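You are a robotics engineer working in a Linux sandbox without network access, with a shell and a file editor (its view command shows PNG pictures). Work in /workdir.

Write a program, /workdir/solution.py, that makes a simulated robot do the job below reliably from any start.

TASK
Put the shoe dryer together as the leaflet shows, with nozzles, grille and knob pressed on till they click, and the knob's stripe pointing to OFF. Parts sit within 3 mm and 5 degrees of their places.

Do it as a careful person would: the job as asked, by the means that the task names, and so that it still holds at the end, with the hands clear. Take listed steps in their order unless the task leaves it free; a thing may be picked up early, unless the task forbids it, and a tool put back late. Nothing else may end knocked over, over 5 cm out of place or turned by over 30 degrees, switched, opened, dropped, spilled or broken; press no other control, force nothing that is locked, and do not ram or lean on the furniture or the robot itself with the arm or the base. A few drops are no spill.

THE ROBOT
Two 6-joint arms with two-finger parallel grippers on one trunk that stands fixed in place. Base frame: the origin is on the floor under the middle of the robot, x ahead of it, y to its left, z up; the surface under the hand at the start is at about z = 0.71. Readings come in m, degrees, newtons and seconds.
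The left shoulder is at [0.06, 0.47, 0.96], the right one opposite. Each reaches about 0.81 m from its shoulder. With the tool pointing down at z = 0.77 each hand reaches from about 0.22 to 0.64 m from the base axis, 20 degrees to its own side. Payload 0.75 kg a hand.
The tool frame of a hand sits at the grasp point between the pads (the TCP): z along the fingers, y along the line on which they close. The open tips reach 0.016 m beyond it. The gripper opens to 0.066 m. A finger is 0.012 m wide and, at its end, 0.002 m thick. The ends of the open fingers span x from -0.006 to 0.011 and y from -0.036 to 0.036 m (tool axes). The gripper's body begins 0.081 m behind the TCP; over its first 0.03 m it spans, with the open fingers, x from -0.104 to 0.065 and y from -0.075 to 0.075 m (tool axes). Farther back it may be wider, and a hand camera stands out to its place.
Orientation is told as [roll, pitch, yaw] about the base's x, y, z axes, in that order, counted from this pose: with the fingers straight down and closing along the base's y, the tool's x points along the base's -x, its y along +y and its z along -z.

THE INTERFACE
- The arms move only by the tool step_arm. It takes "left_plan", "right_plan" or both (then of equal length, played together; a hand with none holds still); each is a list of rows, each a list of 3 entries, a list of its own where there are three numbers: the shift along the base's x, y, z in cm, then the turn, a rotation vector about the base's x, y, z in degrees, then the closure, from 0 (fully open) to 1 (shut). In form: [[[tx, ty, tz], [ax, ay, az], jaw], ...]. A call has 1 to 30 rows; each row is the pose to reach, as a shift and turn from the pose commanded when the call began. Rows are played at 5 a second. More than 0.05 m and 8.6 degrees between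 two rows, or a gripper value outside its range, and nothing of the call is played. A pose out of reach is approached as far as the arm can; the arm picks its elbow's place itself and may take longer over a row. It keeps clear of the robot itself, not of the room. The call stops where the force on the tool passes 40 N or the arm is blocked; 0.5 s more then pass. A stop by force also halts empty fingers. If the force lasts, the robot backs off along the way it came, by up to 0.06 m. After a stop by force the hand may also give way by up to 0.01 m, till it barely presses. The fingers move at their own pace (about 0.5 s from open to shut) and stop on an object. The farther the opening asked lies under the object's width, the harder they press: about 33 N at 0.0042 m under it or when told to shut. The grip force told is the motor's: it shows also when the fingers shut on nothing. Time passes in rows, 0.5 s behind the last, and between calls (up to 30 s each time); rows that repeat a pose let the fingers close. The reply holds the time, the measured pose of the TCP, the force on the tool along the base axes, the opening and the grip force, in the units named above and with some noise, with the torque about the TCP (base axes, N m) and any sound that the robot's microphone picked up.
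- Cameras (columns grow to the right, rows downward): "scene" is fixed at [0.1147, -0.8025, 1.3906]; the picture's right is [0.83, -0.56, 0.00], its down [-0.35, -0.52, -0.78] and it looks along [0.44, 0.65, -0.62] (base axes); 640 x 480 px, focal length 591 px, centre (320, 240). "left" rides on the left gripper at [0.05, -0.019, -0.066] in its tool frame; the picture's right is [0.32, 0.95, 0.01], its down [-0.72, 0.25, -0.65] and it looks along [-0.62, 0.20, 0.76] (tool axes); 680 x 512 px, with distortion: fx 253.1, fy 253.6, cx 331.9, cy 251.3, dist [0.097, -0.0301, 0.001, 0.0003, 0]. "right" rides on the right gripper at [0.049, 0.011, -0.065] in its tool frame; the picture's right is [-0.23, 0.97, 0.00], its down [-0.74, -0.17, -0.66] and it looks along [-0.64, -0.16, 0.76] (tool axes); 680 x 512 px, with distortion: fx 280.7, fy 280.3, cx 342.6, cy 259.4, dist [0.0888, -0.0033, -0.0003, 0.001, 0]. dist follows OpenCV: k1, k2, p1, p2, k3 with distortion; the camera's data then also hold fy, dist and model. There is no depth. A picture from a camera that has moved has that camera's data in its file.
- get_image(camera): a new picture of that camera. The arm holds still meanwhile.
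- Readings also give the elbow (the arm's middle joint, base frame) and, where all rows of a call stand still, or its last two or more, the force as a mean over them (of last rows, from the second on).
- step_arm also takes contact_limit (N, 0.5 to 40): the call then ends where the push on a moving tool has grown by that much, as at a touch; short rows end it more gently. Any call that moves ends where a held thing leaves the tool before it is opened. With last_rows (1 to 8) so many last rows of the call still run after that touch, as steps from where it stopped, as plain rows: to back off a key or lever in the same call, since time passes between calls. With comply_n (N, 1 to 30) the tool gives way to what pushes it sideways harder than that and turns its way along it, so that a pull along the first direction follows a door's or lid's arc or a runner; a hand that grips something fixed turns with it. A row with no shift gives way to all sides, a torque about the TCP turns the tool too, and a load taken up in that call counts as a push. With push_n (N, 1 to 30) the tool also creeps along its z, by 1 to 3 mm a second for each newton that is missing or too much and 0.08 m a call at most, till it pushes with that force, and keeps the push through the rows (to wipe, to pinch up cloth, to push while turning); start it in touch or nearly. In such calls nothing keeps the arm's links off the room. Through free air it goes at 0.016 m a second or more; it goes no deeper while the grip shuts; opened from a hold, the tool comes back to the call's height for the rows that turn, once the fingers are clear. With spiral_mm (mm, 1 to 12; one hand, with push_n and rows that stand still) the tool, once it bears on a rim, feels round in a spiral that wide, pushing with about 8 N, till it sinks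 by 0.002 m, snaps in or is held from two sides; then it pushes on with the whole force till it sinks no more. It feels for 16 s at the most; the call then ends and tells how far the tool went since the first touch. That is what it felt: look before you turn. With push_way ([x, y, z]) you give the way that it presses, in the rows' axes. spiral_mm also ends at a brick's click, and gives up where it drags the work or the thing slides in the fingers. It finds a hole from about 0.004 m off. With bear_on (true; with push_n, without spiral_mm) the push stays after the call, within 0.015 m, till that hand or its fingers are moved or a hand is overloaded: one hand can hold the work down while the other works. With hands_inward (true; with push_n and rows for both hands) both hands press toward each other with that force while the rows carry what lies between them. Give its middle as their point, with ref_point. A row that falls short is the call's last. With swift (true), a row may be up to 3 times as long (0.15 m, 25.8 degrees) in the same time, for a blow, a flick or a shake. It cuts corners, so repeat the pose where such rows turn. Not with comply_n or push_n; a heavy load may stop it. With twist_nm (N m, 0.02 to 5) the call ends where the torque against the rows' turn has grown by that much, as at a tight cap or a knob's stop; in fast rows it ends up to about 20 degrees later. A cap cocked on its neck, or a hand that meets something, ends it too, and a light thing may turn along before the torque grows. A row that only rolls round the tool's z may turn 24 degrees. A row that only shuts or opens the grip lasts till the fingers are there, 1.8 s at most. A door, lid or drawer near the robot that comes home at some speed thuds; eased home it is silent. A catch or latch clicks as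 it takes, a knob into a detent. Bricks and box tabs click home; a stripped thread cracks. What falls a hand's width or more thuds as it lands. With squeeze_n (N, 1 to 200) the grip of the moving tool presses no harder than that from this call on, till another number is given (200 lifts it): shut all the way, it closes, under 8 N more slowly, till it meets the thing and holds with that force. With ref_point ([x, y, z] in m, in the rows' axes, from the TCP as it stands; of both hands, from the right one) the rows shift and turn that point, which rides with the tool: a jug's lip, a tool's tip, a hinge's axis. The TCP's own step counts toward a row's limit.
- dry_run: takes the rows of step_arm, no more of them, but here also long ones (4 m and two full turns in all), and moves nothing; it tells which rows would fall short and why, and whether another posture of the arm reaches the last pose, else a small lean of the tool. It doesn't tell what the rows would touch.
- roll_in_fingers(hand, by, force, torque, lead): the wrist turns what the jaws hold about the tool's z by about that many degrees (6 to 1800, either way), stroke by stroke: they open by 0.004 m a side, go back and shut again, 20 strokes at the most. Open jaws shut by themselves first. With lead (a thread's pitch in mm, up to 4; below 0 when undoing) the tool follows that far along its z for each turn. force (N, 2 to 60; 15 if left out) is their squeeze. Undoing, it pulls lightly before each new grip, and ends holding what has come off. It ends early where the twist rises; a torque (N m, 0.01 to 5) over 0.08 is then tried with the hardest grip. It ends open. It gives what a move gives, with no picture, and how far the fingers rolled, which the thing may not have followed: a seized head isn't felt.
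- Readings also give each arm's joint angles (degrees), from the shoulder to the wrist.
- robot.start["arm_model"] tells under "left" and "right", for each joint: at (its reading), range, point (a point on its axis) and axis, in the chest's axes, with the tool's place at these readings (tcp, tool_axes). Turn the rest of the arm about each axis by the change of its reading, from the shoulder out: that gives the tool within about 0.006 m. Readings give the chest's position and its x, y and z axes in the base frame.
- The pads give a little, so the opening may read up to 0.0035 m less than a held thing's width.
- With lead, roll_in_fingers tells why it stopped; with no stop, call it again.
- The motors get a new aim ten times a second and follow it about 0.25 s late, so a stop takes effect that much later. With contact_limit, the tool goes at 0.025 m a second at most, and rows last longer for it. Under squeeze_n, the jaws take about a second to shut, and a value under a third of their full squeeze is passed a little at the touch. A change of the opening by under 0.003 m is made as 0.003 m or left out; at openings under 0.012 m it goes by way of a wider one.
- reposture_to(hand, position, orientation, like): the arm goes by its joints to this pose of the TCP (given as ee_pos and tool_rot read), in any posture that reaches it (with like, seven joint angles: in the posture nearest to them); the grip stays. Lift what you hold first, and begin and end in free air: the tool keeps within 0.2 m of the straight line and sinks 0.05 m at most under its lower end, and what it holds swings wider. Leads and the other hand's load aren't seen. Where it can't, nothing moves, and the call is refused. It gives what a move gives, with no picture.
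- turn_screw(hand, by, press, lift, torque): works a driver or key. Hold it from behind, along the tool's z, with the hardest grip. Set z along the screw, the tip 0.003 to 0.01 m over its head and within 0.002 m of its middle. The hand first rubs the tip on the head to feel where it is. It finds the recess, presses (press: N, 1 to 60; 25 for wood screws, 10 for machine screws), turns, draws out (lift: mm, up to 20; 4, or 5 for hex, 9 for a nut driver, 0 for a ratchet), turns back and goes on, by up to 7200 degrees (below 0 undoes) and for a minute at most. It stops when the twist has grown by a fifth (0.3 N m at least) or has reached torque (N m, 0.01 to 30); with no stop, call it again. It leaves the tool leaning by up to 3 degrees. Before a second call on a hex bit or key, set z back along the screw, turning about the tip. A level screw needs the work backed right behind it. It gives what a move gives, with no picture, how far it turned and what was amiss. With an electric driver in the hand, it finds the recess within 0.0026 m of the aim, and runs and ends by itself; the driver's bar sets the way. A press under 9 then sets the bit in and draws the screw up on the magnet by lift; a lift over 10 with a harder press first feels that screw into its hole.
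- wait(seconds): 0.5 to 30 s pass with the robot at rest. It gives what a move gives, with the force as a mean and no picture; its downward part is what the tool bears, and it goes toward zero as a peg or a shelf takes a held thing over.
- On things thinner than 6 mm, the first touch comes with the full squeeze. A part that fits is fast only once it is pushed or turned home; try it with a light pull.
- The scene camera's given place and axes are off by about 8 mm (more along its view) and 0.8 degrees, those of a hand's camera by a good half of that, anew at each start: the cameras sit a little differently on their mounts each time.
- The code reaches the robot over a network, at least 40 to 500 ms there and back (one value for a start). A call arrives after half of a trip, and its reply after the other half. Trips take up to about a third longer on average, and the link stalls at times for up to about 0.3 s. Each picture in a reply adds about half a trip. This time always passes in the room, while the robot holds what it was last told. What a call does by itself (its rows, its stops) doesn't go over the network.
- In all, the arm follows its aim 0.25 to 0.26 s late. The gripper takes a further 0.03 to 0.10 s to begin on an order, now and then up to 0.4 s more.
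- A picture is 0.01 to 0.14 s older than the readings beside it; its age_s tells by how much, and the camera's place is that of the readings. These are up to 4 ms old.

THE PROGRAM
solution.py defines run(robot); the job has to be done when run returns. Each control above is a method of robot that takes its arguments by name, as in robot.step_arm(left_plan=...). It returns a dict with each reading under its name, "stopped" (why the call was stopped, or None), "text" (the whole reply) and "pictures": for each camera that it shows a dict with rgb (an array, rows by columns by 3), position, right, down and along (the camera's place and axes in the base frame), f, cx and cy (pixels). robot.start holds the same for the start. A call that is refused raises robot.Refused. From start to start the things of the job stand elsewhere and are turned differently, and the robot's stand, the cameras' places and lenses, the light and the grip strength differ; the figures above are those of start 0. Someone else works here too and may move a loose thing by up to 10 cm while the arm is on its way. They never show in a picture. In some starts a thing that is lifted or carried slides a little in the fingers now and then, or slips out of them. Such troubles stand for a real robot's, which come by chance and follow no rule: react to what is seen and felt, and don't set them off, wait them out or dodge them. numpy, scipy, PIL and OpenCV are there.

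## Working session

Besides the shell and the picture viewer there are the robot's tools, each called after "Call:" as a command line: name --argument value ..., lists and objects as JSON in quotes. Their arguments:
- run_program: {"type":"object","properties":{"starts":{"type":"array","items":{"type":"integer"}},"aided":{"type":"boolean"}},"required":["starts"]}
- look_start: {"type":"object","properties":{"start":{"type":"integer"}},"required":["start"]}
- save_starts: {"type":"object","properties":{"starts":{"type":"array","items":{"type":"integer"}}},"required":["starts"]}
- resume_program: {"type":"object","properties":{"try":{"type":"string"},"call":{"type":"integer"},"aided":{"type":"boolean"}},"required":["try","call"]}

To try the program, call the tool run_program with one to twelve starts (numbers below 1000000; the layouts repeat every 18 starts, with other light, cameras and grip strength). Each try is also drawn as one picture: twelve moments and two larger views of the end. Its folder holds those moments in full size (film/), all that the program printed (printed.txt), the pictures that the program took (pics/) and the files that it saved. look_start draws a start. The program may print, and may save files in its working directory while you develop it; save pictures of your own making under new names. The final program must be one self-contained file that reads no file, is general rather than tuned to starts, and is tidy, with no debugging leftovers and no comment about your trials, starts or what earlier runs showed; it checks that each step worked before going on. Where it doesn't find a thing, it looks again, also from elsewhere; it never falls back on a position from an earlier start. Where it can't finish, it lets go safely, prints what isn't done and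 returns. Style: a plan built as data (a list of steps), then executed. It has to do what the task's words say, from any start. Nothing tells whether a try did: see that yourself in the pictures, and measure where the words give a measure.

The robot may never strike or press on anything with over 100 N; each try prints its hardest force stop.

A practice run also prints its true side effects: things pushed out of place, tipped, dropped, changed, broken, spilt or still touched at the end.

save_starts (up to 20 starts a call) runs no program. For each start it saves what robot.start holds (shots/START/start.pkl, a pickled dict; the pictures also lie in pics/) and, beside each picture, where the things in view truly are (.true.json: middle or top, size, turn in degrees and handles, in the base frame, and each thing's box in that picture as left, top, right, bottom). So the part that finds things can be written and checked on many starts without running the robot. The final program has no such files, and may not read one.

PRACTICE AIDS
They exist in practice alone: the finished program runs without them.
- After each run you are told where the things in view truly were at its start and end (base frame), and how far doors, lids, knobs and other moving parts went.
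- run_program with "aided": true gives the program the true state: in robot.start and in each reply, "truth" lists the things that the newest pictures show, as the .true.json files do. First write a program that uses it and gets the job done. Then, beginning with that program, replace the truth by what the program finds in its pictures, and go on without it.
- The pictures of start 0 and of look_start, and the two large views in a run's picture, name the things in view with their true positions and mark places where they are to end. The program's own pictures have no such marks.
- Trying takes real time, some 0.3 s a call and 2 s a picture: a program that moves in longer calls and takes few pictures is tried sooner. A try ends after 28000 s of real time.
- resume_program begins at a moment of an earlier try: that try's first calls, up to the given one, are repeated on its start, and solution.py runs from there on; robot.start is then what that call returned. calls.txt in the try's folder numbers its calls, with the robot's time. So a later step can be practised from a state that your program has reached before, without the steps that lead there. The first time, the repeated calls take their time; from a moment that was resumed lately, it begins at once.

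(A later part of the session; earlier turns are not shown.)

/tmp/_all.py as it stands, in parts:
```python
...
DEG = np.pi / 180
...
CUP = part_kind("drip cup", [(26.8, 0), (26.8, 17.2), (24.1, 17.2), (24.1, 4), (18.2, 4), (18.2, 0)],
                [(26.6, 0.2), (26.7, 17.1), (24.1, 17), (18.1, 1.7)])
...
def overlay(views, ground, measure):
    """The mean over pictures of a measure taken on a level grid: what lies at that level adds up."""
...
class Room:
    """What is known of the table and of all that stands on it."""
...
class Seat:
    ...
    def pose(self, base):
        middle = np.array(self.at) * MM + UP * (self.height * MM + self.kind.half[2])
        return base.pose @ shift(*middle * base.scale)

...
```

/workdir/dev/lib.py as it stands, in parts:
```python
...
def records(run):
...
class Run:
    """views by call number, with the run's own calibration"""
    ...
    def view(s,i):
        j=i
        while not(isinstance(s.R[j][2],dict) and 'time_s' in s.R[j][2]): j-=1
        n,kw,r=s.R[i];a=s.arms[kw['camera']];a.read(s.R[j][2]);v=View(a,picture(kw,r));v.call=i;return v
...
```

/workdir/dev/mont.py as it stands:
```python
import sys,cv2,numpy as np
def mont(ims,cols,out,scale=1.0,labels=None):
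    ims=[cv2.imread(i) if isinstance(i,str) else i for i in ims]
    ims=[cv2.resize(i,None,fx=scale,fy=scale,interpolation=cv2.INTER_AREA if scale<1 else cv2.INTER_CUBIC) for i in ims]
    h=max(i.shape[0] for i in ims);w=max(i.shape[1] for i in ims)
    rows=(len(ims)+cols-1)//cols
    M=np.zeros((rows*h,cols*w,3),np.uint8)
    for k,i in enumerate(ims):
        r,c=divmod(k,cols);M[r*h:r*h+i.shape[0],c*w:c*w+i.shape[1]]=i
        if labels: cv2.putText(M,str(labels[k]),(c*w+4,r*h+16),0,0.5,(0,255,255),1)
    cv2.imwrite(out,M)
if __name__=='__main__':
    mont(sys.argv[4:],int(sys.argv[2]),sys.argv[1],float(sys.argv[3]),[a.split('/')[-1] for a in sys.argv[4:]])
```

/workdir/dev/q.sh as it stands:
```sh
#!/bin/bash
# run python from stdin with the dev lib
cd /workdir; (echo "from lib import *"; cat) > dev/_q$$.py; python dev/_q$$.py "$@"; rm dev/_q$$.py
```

```bash
cd /workdir && diff -rq src dev/src_run017; cat > dev/t_end.py <<'E'
from lib import *
# true end state from the last truth entries of an aided run
for run in sys.argv[1:]:
    R=records(os.path.basename(run));L={};last=[];at={}
    for i,(n,kw,r) in enumerate(R):
        if isinstance(r,dict) and r.get('truth'):
            for t in r['truth']: L[t['name']]=t;at[t['name']]=i
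            if n=='get_image': last.append(r['truth'])
    d,k,c=L['shoe dryer'],L.get('timer knob'),L['scent cartridge'];key=[x for x in d if 'yaw' in x or 'turn' in x][0]
    done=max(int(l.split()[0]) for l in open(run+'/log.txt') if 'RESULT knob' in l)
    print(os.path.basename(run),'knob',k and (k[key]-d[key],at['timer knob'],done),'cart',(c[key]-d[key]+90)%180-90,'max tilt',max(min(t['tilt'],180-t['tilt']) for T in last[-4:] for t in T if 'tilt' in t))
E
python dev/t_end.py runs/017_* runs/014_* | cut -c1-100; dev/q.sh <<'E'
r=Run('017_start74');k=[k for k in r.K if k[1]=='room'][0][2];room=Room(r.base);V=[r.view(i) for i in r.pics[:32]]
im=np.stack([overlay(V,room.ground,lambda v,p:p[...,c]) for c in (2,1,0)],-1).clip(0,255).astype('u1')
im=cv2.resize(im,None,fx=3,fy=3);B=cv2.resize(k[2],None,fx=3,fy=3,interpolation=cv2.INTER_NEAREST)
cv2.drawContours(im,cv2.findContours(B,cv2.RETR_LIST,cv2.CHAIN_APPROX_NONE)[0],-1,(0,0,255));cv2.imwrite('view/a.png',im)
print([(b.centre*100,np.arccos(b.pose[2,2])/DEG) for b in r.bodies if b.kind is CUP],room.table)
E
grep -E "==== drip|found drip" runs/017_start74/log.txt
```

```text
017_start64 knob None cart 1.0 max tilt 1
017_start65 knob (-19.0, 72, 177) cart -1.0 max tilt 1
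017_start66 knob (0.0, 547, 180) cart 0.0 max tilt 0
017_start67 knob None cart 0.0 max tilt 2
017_start68 knob None cart 1.0 max tilt 4
017_start69 knob None cart 1.0 max tilt 0
017_start70 knob None cart 0.0 max tilt 2
017_start71 knob None cart 1.0 max tilt 2
017_start72 knob (1.0, 353, 177) cart 0.0 max tilt 0
017_start73 knob (-1.0, 634, 186) cart 0.0 max tilt 1
017_start74 knob None cart 0.0 max tilt 1
017_start75 knob None cart -1.0 max tilt 1
014_start101 knob (0.0, 487, 175) cart -1.0 max tilt 1
014_start102 knob None cart 0.0 max tilt 5
014_start103 knob None cart 0.0 max tilt 1
014_start22 knob None cart 0.0 max tilt 1
014_start25 knob None cart 0.0 max tilt 1
014_start30 knob None cart 0.0 max tilt 0
014_start36 knob None cart 0.0 max tilt 1
014_start38 knob None cart 0.0 max tilt 1
014_start40 knob None cart 0.0 max tilt 1
014_start46 knob (0.0, 242, 175) cart 0.0 max tilt 90
014_start50 knob None cart 0.0 max tilt 3
014_start53 knob None cart 0.0 max tilt 4
[(array([ 50.75,  14.96,  73.40]), np.float64(1.0070679984482065)), (array([ 47.65,  25.99,  73.34]), np.float64(0.13481182009125878)), (array([ 47.34, -32.21,  73.32]), np.float64(0.22074305756487816)), (array([ 34.71, -21.04,  72.12]), np.float64(176.28057259262178))] 0.7185567872286963
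73 found drip cup [50.75 14.96 73.40] 1 0.68
73 found drip cup [47.65 25.99 73.34] 0 0.67
73 found drip cup [ 47.34 -32.21  73.32] 0 0.63
73 found drip cup [ 34.71 -21.04  72.12] 176 0.61
219 ==== drip cup left lean 12.00 cost 2.73 relay
240 ==== drip cup left lean 36.00 cost 1.70 seat
274 ==== drip cup right lean 12.00 cost 0.55 seat
304 ==== drip cup right lean 18.00 cost 0.33 seat
355 found drip cup [ 34.69 -21.15  72.55] 0 0.66
355 ==== drip cup right lean 30.00 cost 1.77 seat
```

View /workdir/view/a.png

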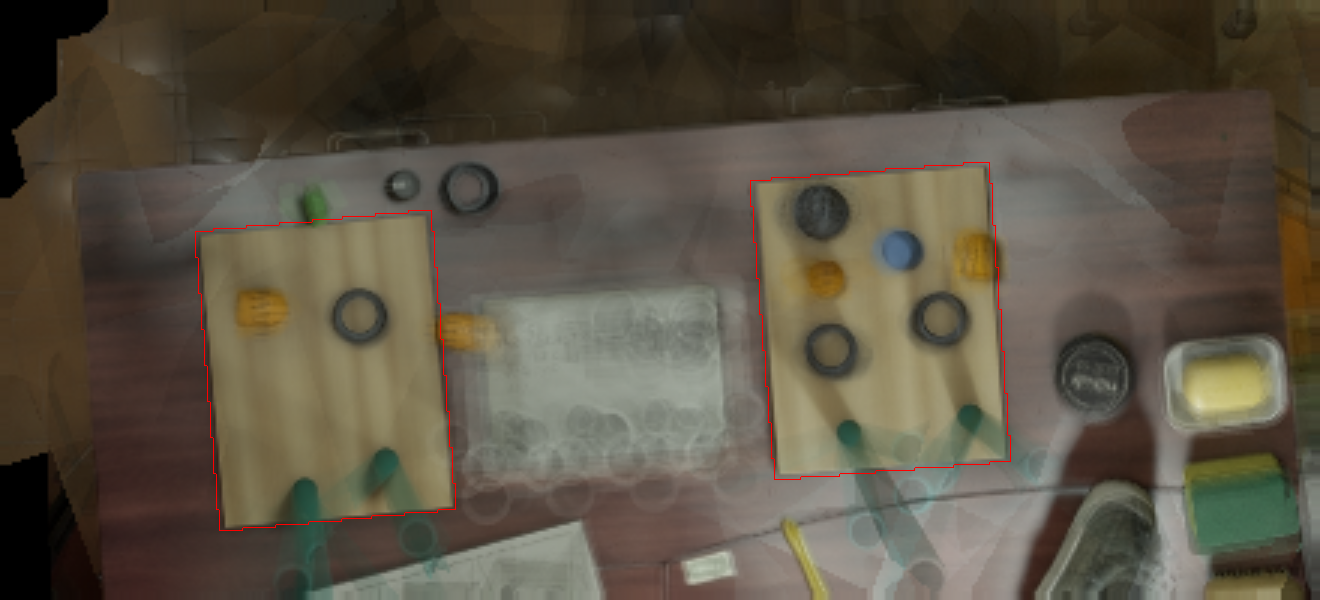

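```bash
cd /workdir && wc -l src/*.py && cat dev/t_end.py
```

```text
    93 src/a_head.py
   232 src/b_arm.py
   224 src/c_view.py
   316 src/d_shape.py
   222 src/e_find.py
   233 src/f_room.py
   161 src/g_plan.py
   152 src/h_scout.py
   355 src/i_fitter.py
    62 src/j_run.py
  2050 total
from lib import *
# true end state from the last truth entries of an aided run
for run in sys.argv[1:]:
    R=records(os.path.basename(run));L={};last=[];at={}
    for i,(n,kw,r) in enumerate(R):
        if isinstance(r,dict) and r.get('truth'):
            for t in r['truth']: L[t['name']]=t;at[t['name']]=i
            if n=='get_image': last.append(r['truth'])
    d,k,c=L['shoe dryer'],L.get('timer knob'),L['scent cartridge'];key=[x for x in d if 'yaw' in x or 'turn' in x][0]
    done=max(int(l.split()[0]) for l in open(run+'/log.txt') if 'RESULT knob' in l)
    print(os.path.basename(run),'knob',k and (k[key]-d[key],at['timer knob'],done),'cart',(c[key]-d[key]+90)%180-90,'max tilt',max(min(t['tilt'],180-t['tilt']) for T in last[-4:] for t in T if 'tilt' in t))
```

```bash
cd /workdir && ls runs | tail -40 && cat dev/build.sh
```

```text
012_start33
012_start34
013_start23
014_start101
014_start102
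014_start103
014_start22
014_start25
014_start30
014_start36
014_start38
014_start40
014_start46
014_start50
014_start53
015_start10
015_start11
016_start40
016_start46
016_start55
016_start56
016_start57
016_start59
016_start60
016_start61
016_start62
016_start63
017_start64
017_start65
017_start66
017_start67
017_start68
017_start69
017_start70
017_start71
017_start72
017_start73
017_start74
017_start75
inhand.pkl
#!/bin/bash
# build.sh -> test build with recorder; build.sh final -> clean build
cd /workdir
if [ "$1" = final ]; then cat src/*.py | grep -v '# DEV$' > solution.py; else cat src/*.py $1 dev/rec.py > solution.py; fi
python -c "import solution" && wc -l solution.py
```

```bash
cd /workdir && cat > dev/t_tilt.py <<'E'
from lib import *
for run in sys.argv[1:]:
    R=records(os.path.basename(run));last=[]
    for i,(n,kw,r) in enumerate(R):
        if isinstance(r,dict) and r.get('truth') and n=='get_image': last.append((i,r['truth']))
    out={}
    for i,T in last[-4:]:
        for t in T:
            if 'tilt' in t:
                a=min(t['tilt'],180-t['tilt'])
                if a>=1.5: out[(t['name'],tuple(np.round(np.array(t.get('middle',t.get('top')))*1000).astype(int)))]=(i,t['tilt'])
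    print(os.path.basename(run),len(R),out)
E
cd dev && python t_tilt.py ../runs/017_* ../runs/014_* 2>&1 | sed 's/np.int64//g' | cut -c1-600
```

```text
017_start64 682 {}
017_start65 634 {}
017_start66 643 {}
Traceback (most recent call last):
  File "/workdir/dev/t_tilt.py", line 11, in <module>
    if a>=1.5: out[(t['name'],tuple(np.round(np.array(t.get('middle',t.get('top')))*1000).astype(int)))]=(i,t['tilt'])
                                             ~~~~~~~~~~~~~~~~~~~~~~~~~~~~~~~~~~~~~~^~~~~
TypeError: unsupported operand type(s) for *: 'NoneType' and 'int'
```

```bash
cd /workdir && cat src/a_head.py src/b_arm.py
```

```text
"""Assemble the shoe dryer with two soft arms and their hand cameras.

The robot first photographs the table from many postures and calibrates its own joints and
cameras on those pictures.  It finds the base and the parts by fitting their shapes to the
pictures, then works through PLAN.  Each part is looked at again before it is gripped,
measured in the fingers, set on its seat, pressed home and checked.  Units: m, rad, N.
"""
import copy
import itertools
from dataclasses import dataclass

import cv2
import numpy as np
from scipy import ndimage
from scipy.spatial import KDTree
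from scipy.spatial.transform import Rotation

MM = 1e-3
DEG = np.pi / 180
UP = np.array([0.0, 0.0, 1.0])


class Setback(Exception):
    """An action did not have its effect; the step looks again and starts over."""


# ---------------------------------------------------------------- geometry

def shift(x=0.0, y=0.0, z=0.0):
    """Translations as 4 x 4 poses; the arguments broadcast."""
    offset = np.stack(np.broadcast_arrays(x, y, z), -1)
    pose = np.tile(np.eye(4), offset.shape[:-1] + (1, 1))
    pose[..., :3, 3] = offset
    return pose


def turn(axis, angle):
    """Rotations about "x", "y" or "z" as 4 x 4 poses."""
    i, j = {"x": (1, 2), "y": (2, 0), "z": (0, 1)}[axis]
    pose = np.tile(np.eye(4), np.shape(angle) + (1, 1))
    pose[..., i, i] = pose[..., j, j] = np.cos(angle)
    pose[..., j, i] = np.sin(angle)
    pose[..., i, j] = -pose[..., j, i]
    return pose


def nudge(twist):
    """The pose made of a shift and a rotation vector."""
    pose = shift(*twist[:3])
    pose[:3, :3] = cv2.Rodrigues(np.asarray(twist[3:6], float))[0]
    return pose


def twist_of(pose):
    return np.r_[pose[:3, 3], Rotation.from_matrix(pose[:3, :3]).as_rotvec()]


def inverse(pose):
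    return np.linalg.inv(pose)


def to_world(pose, points):
    return points @ np.swapaxes(pose[..., :3, :3], -1, -2) + (
        pose[..., None, :3, 3] if pose.ndim > 2 else pose[:3, 3])


def to_local(pose, points):
    return (points - pose[:3, 3]) @ pose[:3, :3]


def length(vectors):
    return np.sqrt(np.einsum("...i,...i", vectors, vectors))


def unit(vectors):
    return vectors / (length(vectors)[..., None] + 1e-12)


def angle_between(a, b):
    """How far the orientations of two poses differ."""
    trace = (a[..., :3, :3] * b[..., :3, :3]).sum((-1, -2))
    return np.arccos(np.clip((trace - 1) / 2, -1, 1))


def wrapped(angle):
    return (angle + np.pi) % (2 * np.pi) - np.pi


def tool_pose(point, heading, lean, spin=0.0):
    """The tool at a point, its fingers leaning from straight down toward a heading."""
    return shift(*point) @ turn("z", heading) @ turn("y", np.pi - lean) @ turn("z", spin)


# ---------------------------------------------------------------- arms

UPPER_ARM = np.array([0.05955, 0.0, 0.3])
FOREARM = 0.3
HAND = 0.19975
OPENING = 0.066
JOINT_LOW = np.array([-100, -95, 36, -168, 14, -168]) * DEG
JOINT_HIGH = np.array([120, 64, 165, 168, 120, 168]) * DEG
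STIFFNESS = np.array([140.0, 235, 335, 78, 105, 10])      # N m / rad
# How far the joints hang under their aim and trail it: always, and per N m of the arm's weight.
SAG = np.array([[0, 0.05, 0.3, 0, 0.05, 0], [0, 0.2, 0, 0.7, 0.3, 0.8]]) * DEG
FRICTION = np.array([[0.13, 0.47, 0.36, 0.1, 0.15, 0.12], [0, 0.1, 0, 0, 0, 0]]) * DEG


class Arm:
    """Kinematics and friction-aware motion of one arm, planned in joint angles."""

    def __init__(self, robot, side):
        self.robot, self.side = robot, side
        self.sign = 1 if side == "right" else -1
        self.shoulder = np.array([0.06, -0.47 * self.sign, 0.96])
        self.correct(np.zeros(18))
        self.aim, self.aim_known = None, False      # the commanded joints
        self.opening = OPENING      # the fingers go to it with the next rows
        self.load = self.held = None        # the part in the fingers, and its pose in the tool's frame
        self.taken_from = None
        self.heard = ""
        self.white, self.wood = np.ones(3, "f4"), 0.33      # how its camera shows these
        self.read(robot.start)

    def correct(self, errors):
        """Adopt a calibration: joint zeros, the camera's seat and the shoulder's seat."""
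        self.errors = errors
        self.zeros, self.mount = errors[:6], nudge(errors[6:12])
        self.root = shift(*self.shoulder) @ nudge(errors[12:])

    def links(self, q, as_read=False):
        """Poses of the elbow, the wrist and the tool: the true ones, or as the robot reads them."""
        root, q = (shift(*self.shoulder), q) if as_read else (self.root, q + self.zeros)
        q = np.moveaxis(q, -1, 0)
        elbow = root @ turn("z", self.sign * q[0]) @ turn("y", q[1]) @ shift(*UPPER_ARM)
        wrist = elbow @ turn("y", q[2]) @ shift(z=FOREARM)
        tool = wrist @ turn("z", self.sign * q[3]) @ turn("y", q[4]) @ turn("z", self.sign * q[5])
        return elbow, wrist, tool @ shift(z=HAND)

    def tool_at(self, q, as_read=False):
        return self.links(q, as_read)[2]

    def joints_for(self, tool, as_read=False):
        """Joint angles for tool poses, with the elbow up and the wrist bent forward."""
        tool = inverse(shift(*self.shoulder) if as_read else self.root) @ tool
        x, y, z = np.moveaxis(tool[..., :3, 3] - HAND * tool[..., :3, 2], -1, 0)
        upper, crook = length(UPPER_ARM), np.arctan2(UPPER_ARM[0], UPPER_ARM[2])
        cosine = (x * x + y * y + z * z - upper ** 2 - FOREARM ** 2) / (2 * upper * FOREARM)
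        bend, waist = np.arccos(np.clip(cosine, -1, 1)), np.arctan2(y, x)
        pitch = np.arctan2(np.hypot(x, y), z) - np.arctan2(
            FOREARM * np.sin(bend), upper + FOREARM * np.cos(bend))
        m = turn("y", -pitch - bend) @ turn("z", -waist) @ tool
        q = np.stack([self.sign * waist, pitch - crook, bend + crook,
                      self.sign * np.arctan2(m[..., 1, 2], m[..., 0, 2]),
                      np.arccos(np.clip(m[..., 2, 2], -1, 1)),
                      self.sign * np.arctan2(m[..., 2, 1], -m[..., 2, 0])], -1)
        return q if as_read else q - self.zeros

    @staticmethod
    def leeway(q):
        """How far postures lie inside the joint ranges in use; negative outside."""
        return np.minimum(q - JOINT_LOW, JOINT_HIGH - q).min(-1)

    @property
    def tool(self):
        return self.tool_at(self.q)

    def jacobian(self, q, point=np.zeros(3)):
        """Motion of a point of the tool for each joint, 6 x 3."""
        moved = self.tool_at(q + 1e-5 * np.eye(7, 6)) @ np.r_[point, 1]
        return (moved[:6, :3] - moved[6, :3]) / 1e-5

    def weight_torque(self, q):
        elbow, wrist, tool = self.links(q[..., None, :] + 1e-5 * np.eye(7, 6))
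        energy = (9.05 * elbow[..., 2, 3] + 10.5 * wrist[..., 2, 3]
                  + 0.755 * tool[..., 2, 2] - 0.137 * tool[..., 2, 0])
        return (energy[..., 6:] - energy[..., :6]) / 1e-5

    def lag(self, q, way):
        """How far the joints rest from their aim after moving one way (1, -1, or 0 for neither)."""
        weight = self.weight_torque(q)
        return SAG[0] + SAG[1] * weight - way * (FRICTION[0] + FRICTION[1] * np.abs(weight))

    def read(self, reply):
        self.heard += str(reply.get("heard", ""))
        if self.side + "_ee_pos" in reply:
            told = shift(*reply[self.side + "_ee_pos"])
            told[:3, :3] = Rotation.from_euler("xyz", reply[self.side + "_tool_rot"], True).as_matrix()
            self.q = self.joints_for(told @ turn("y", np.pi), as_read=True)
            self.width = reply[self.side + "_gripper_width"]
            if self.load:
                self.load.pose = self.tool @ self.held

    def hold(self, part, pose):
        """Note that a part is in the fingers, at this pose in the room."""
        self.load, self.held, part.pose = part, inverse(self.tool) @ pose, pose

    def dropped_load(self):
        return self.load and self.width < 8 * MM

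    def clicked(self):
        return "snap" in self.heard

    def look(self):
        reply = self.robot.get_image(camera=self.side)
        self.read(reply)
        return View(self, reply["pictures"][self.side])

    def regain_aim(self):
        """In free air, command the present posture outright, as rows count from the last command."""
        if not self.aim_known:
            self.aim = self.q - self.lag(self.q, 0)
            told = self.tool_at(self.aim, as_read=True) @ turn("y", np.pi)
            self.read(self.robot.reposture_to(
                hand=self.side, position=told[:3, 3].tolist(),
                orientation=Rotation.from_matrix(told[:3, :3]).as_euler("xyz", True).tolist(),
                like=np.insert(self.aim / DEG, 2, 0).tolist()))
            self.aim_known = True

    def play(self, aims):
        """Send joint aims as rows; a Setback if the robot cuts them short."""
        closure = float(np.clip(1 - self.opening / OPENING, 0, 1))
        for first in range(0, len(aims), 30):
            begin, batch = self.tool_at(self.aim, as_read=True), aims[first:first + 30]
            poses = self.tool_at(batch, as_read=True)
            shifts = (poses[:, :3, 3] - begin[:3, 3]) * 100
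            turns = Rotation.from_matrix(poses[:, :3, :3] @ begin[:3, :3].T).as_rotvec(True)
            rows = [[s, t, closure] for s, t in zip(shifts.tolist(), turns.tolist())]
            reply = self.robot.step_arm(**{self.side + "_plan": rows})
            self.read(reply)
            self.aim = batch[-1]
            if reply["stopped"] or "out of reach" in reply["text"]:
                self.aim, self.aim_known = self.q, False
                raise Setback(reply["stopped"] or f"a pose was out of the {self.side} arm's reach")
            if self.dropped_load():
                raise Setback(f"the {self.load.kind.name} slipped out of the fingers")

    def glide(self, aims, pace):
        """Play a smooth run of rows from the present aim through the given ones."""
        aims = resampled(np.vstack([self.aim, aims]), 8 * len(aims) + 1)
        poses = self.tool_at(aims, as_read=True)
        rows = np.maximum(length(np.diff(poses[:, :3, 3], axis=0)) / 0.045,
                          angle_between(poses[1:], poses[:-1]) / (8 * DEG)) / pace
        rows = np.r_[0, np.cumsum(rows + 1e-9)]
        count = int(np.ceil(rows[-1] + 1.7))
        speed = np.minimum(1, np.minimum(np.arange(1, count + 1) / 2, np.arange(count, 0, -1) / 3.3))
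        marks = np.r_[np.cumsum(speed) / speed.sum(), 1] * rows[-1]
        self.play(np.stack([np.interp(marks, rows, column) for column in aims.T], -1))

    def follow(self, postures, pace=0.9):
        """Move through postures, aiming ahead of each joint by its sag and friction."""
        aims = []
        for begin, end in zip([self.q, *postures], postures):
            stretch = np.linspace(begin, end, 6)
            stretch[0] += (end - begin) * min(0.1, 2 * DEG / (np.abs(end - begin).max() + 1e-9))
            aims.append(stretch - self.lag(stretch, np.clip((end - begin) / (0.1 * DEG), -1, 1)))
        self.glide(np.vstack(aims), pace)

    def posture_for(self, tool):
        """Like joints_for, near the present posture; a Setback for poses out of reach."""
        q = self.joints_for(tool)
        if self.leeway(q).min() < -5.5 * DEG or np.abs(q - self.q).max() > 80 * DEG:
            raise Setback(f"the {self.side} arm can't take that pose")
        return q

    def move(self, tool, pace=0.3):
        """Move the tool straight to a pose nearby."""
        twist = twist_of(inverse(self.tool) @ tool)
        shares = np.linspace(0, 1, 2 + int(length(twist[:3]) / 0.02))[1:]
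        self.follow(self.posture_for(np.array([self.tool @ nudge(twist * share) for share in shares])), pace)

    def miss(self, tool, point):
        """How far a point of the tool lies from where it would at the given pose."""
        return to_world(self.tool, point) - to_world(tool, point)

    def settle(self, tool, point, tolerance):
        """Move to a pose, and again until a point of the tool is there or is held up; gives its miss."""
        for repeats in range(5):
            self.move(tool, 0.15)
            trace("settle", self.miss(tool, point) / MM, (self.q - self.joints_for(tool)) / DEG)  # DEV
            miss = length(self.miss(tool, point) * [1, 1, 0.6])
            if miss < tolerance or (repeats and miss > 6 * MM):
                break
        return miss

    def feel_down(self, tool, sway):
        """Sink slowly to a pose, wavering by an angle in the waist and the wrist."""
        begin, end = self.posture_for(np.array([shift(z=self.tool[2, 3] - tool[2, 3]) @ tool, tool]))
        time = np.linspace(0, 1, 29 if sway else 7)
        aims = np.linspace(begin, end, len(time)) - self.lag(end, np.clip((end - begin) / (0.1 * DEG), -1, 1))
        aims[:, [0, 4]] += (sway * np.minimum(1, 6 - 6 * time) * np.sin(np.outer([11, 7], np.pi * time))).T
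        self.play(np.vstack([aims, aims[-1]]))

    def push(self, tool, point, force):
        """Bear straight down with a point of the tool, on the way to a pose below."""
        height = max(0.0, self.miss(tool, point)[2] - 3 * MM)
        above, q = self.posture_for(shift(z=np.array([height + 5 * MM, height])) @ tool)
        way = np.clip((q - above) / (0.1 * DEG), -1, 1) * (force > 0)
        self.glide([q - self.lag(q, way) - self.jacobian(q, point) @ UP * force / STIFFNESS], 0.15)
        trace("push", force, self.miss(tool, point) / MM, _ROBOT.last[self.side + "_wrist_force"], self.heard)  # DEV

    def bear_down(self, tool, point, forces, height=-1.0, least=0):
        """Push harder and harder, till a click or, from the least force on, till the point is under a height."""
        for force in forces:
            if self.clicked():
                break
            try:
                self.push(tool, point, force)
            except Setback:
                if self.dropped_load():
                    raise
                break
            if force >= least and self.miss(tool, point)[2] < height:
                break

    def work_fingers(self, opening):
        self.opening = opening
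        self.play(np.array([self.aim] * 3))


def resampled(points, count):
    """Evenly numbered points along a polyline."""
    marks = np.linspace(0, len(points) - 1, count)
    return np.stack([np.interp(marks, np.arange(len(points)), column) for column in points.T], -1)
```

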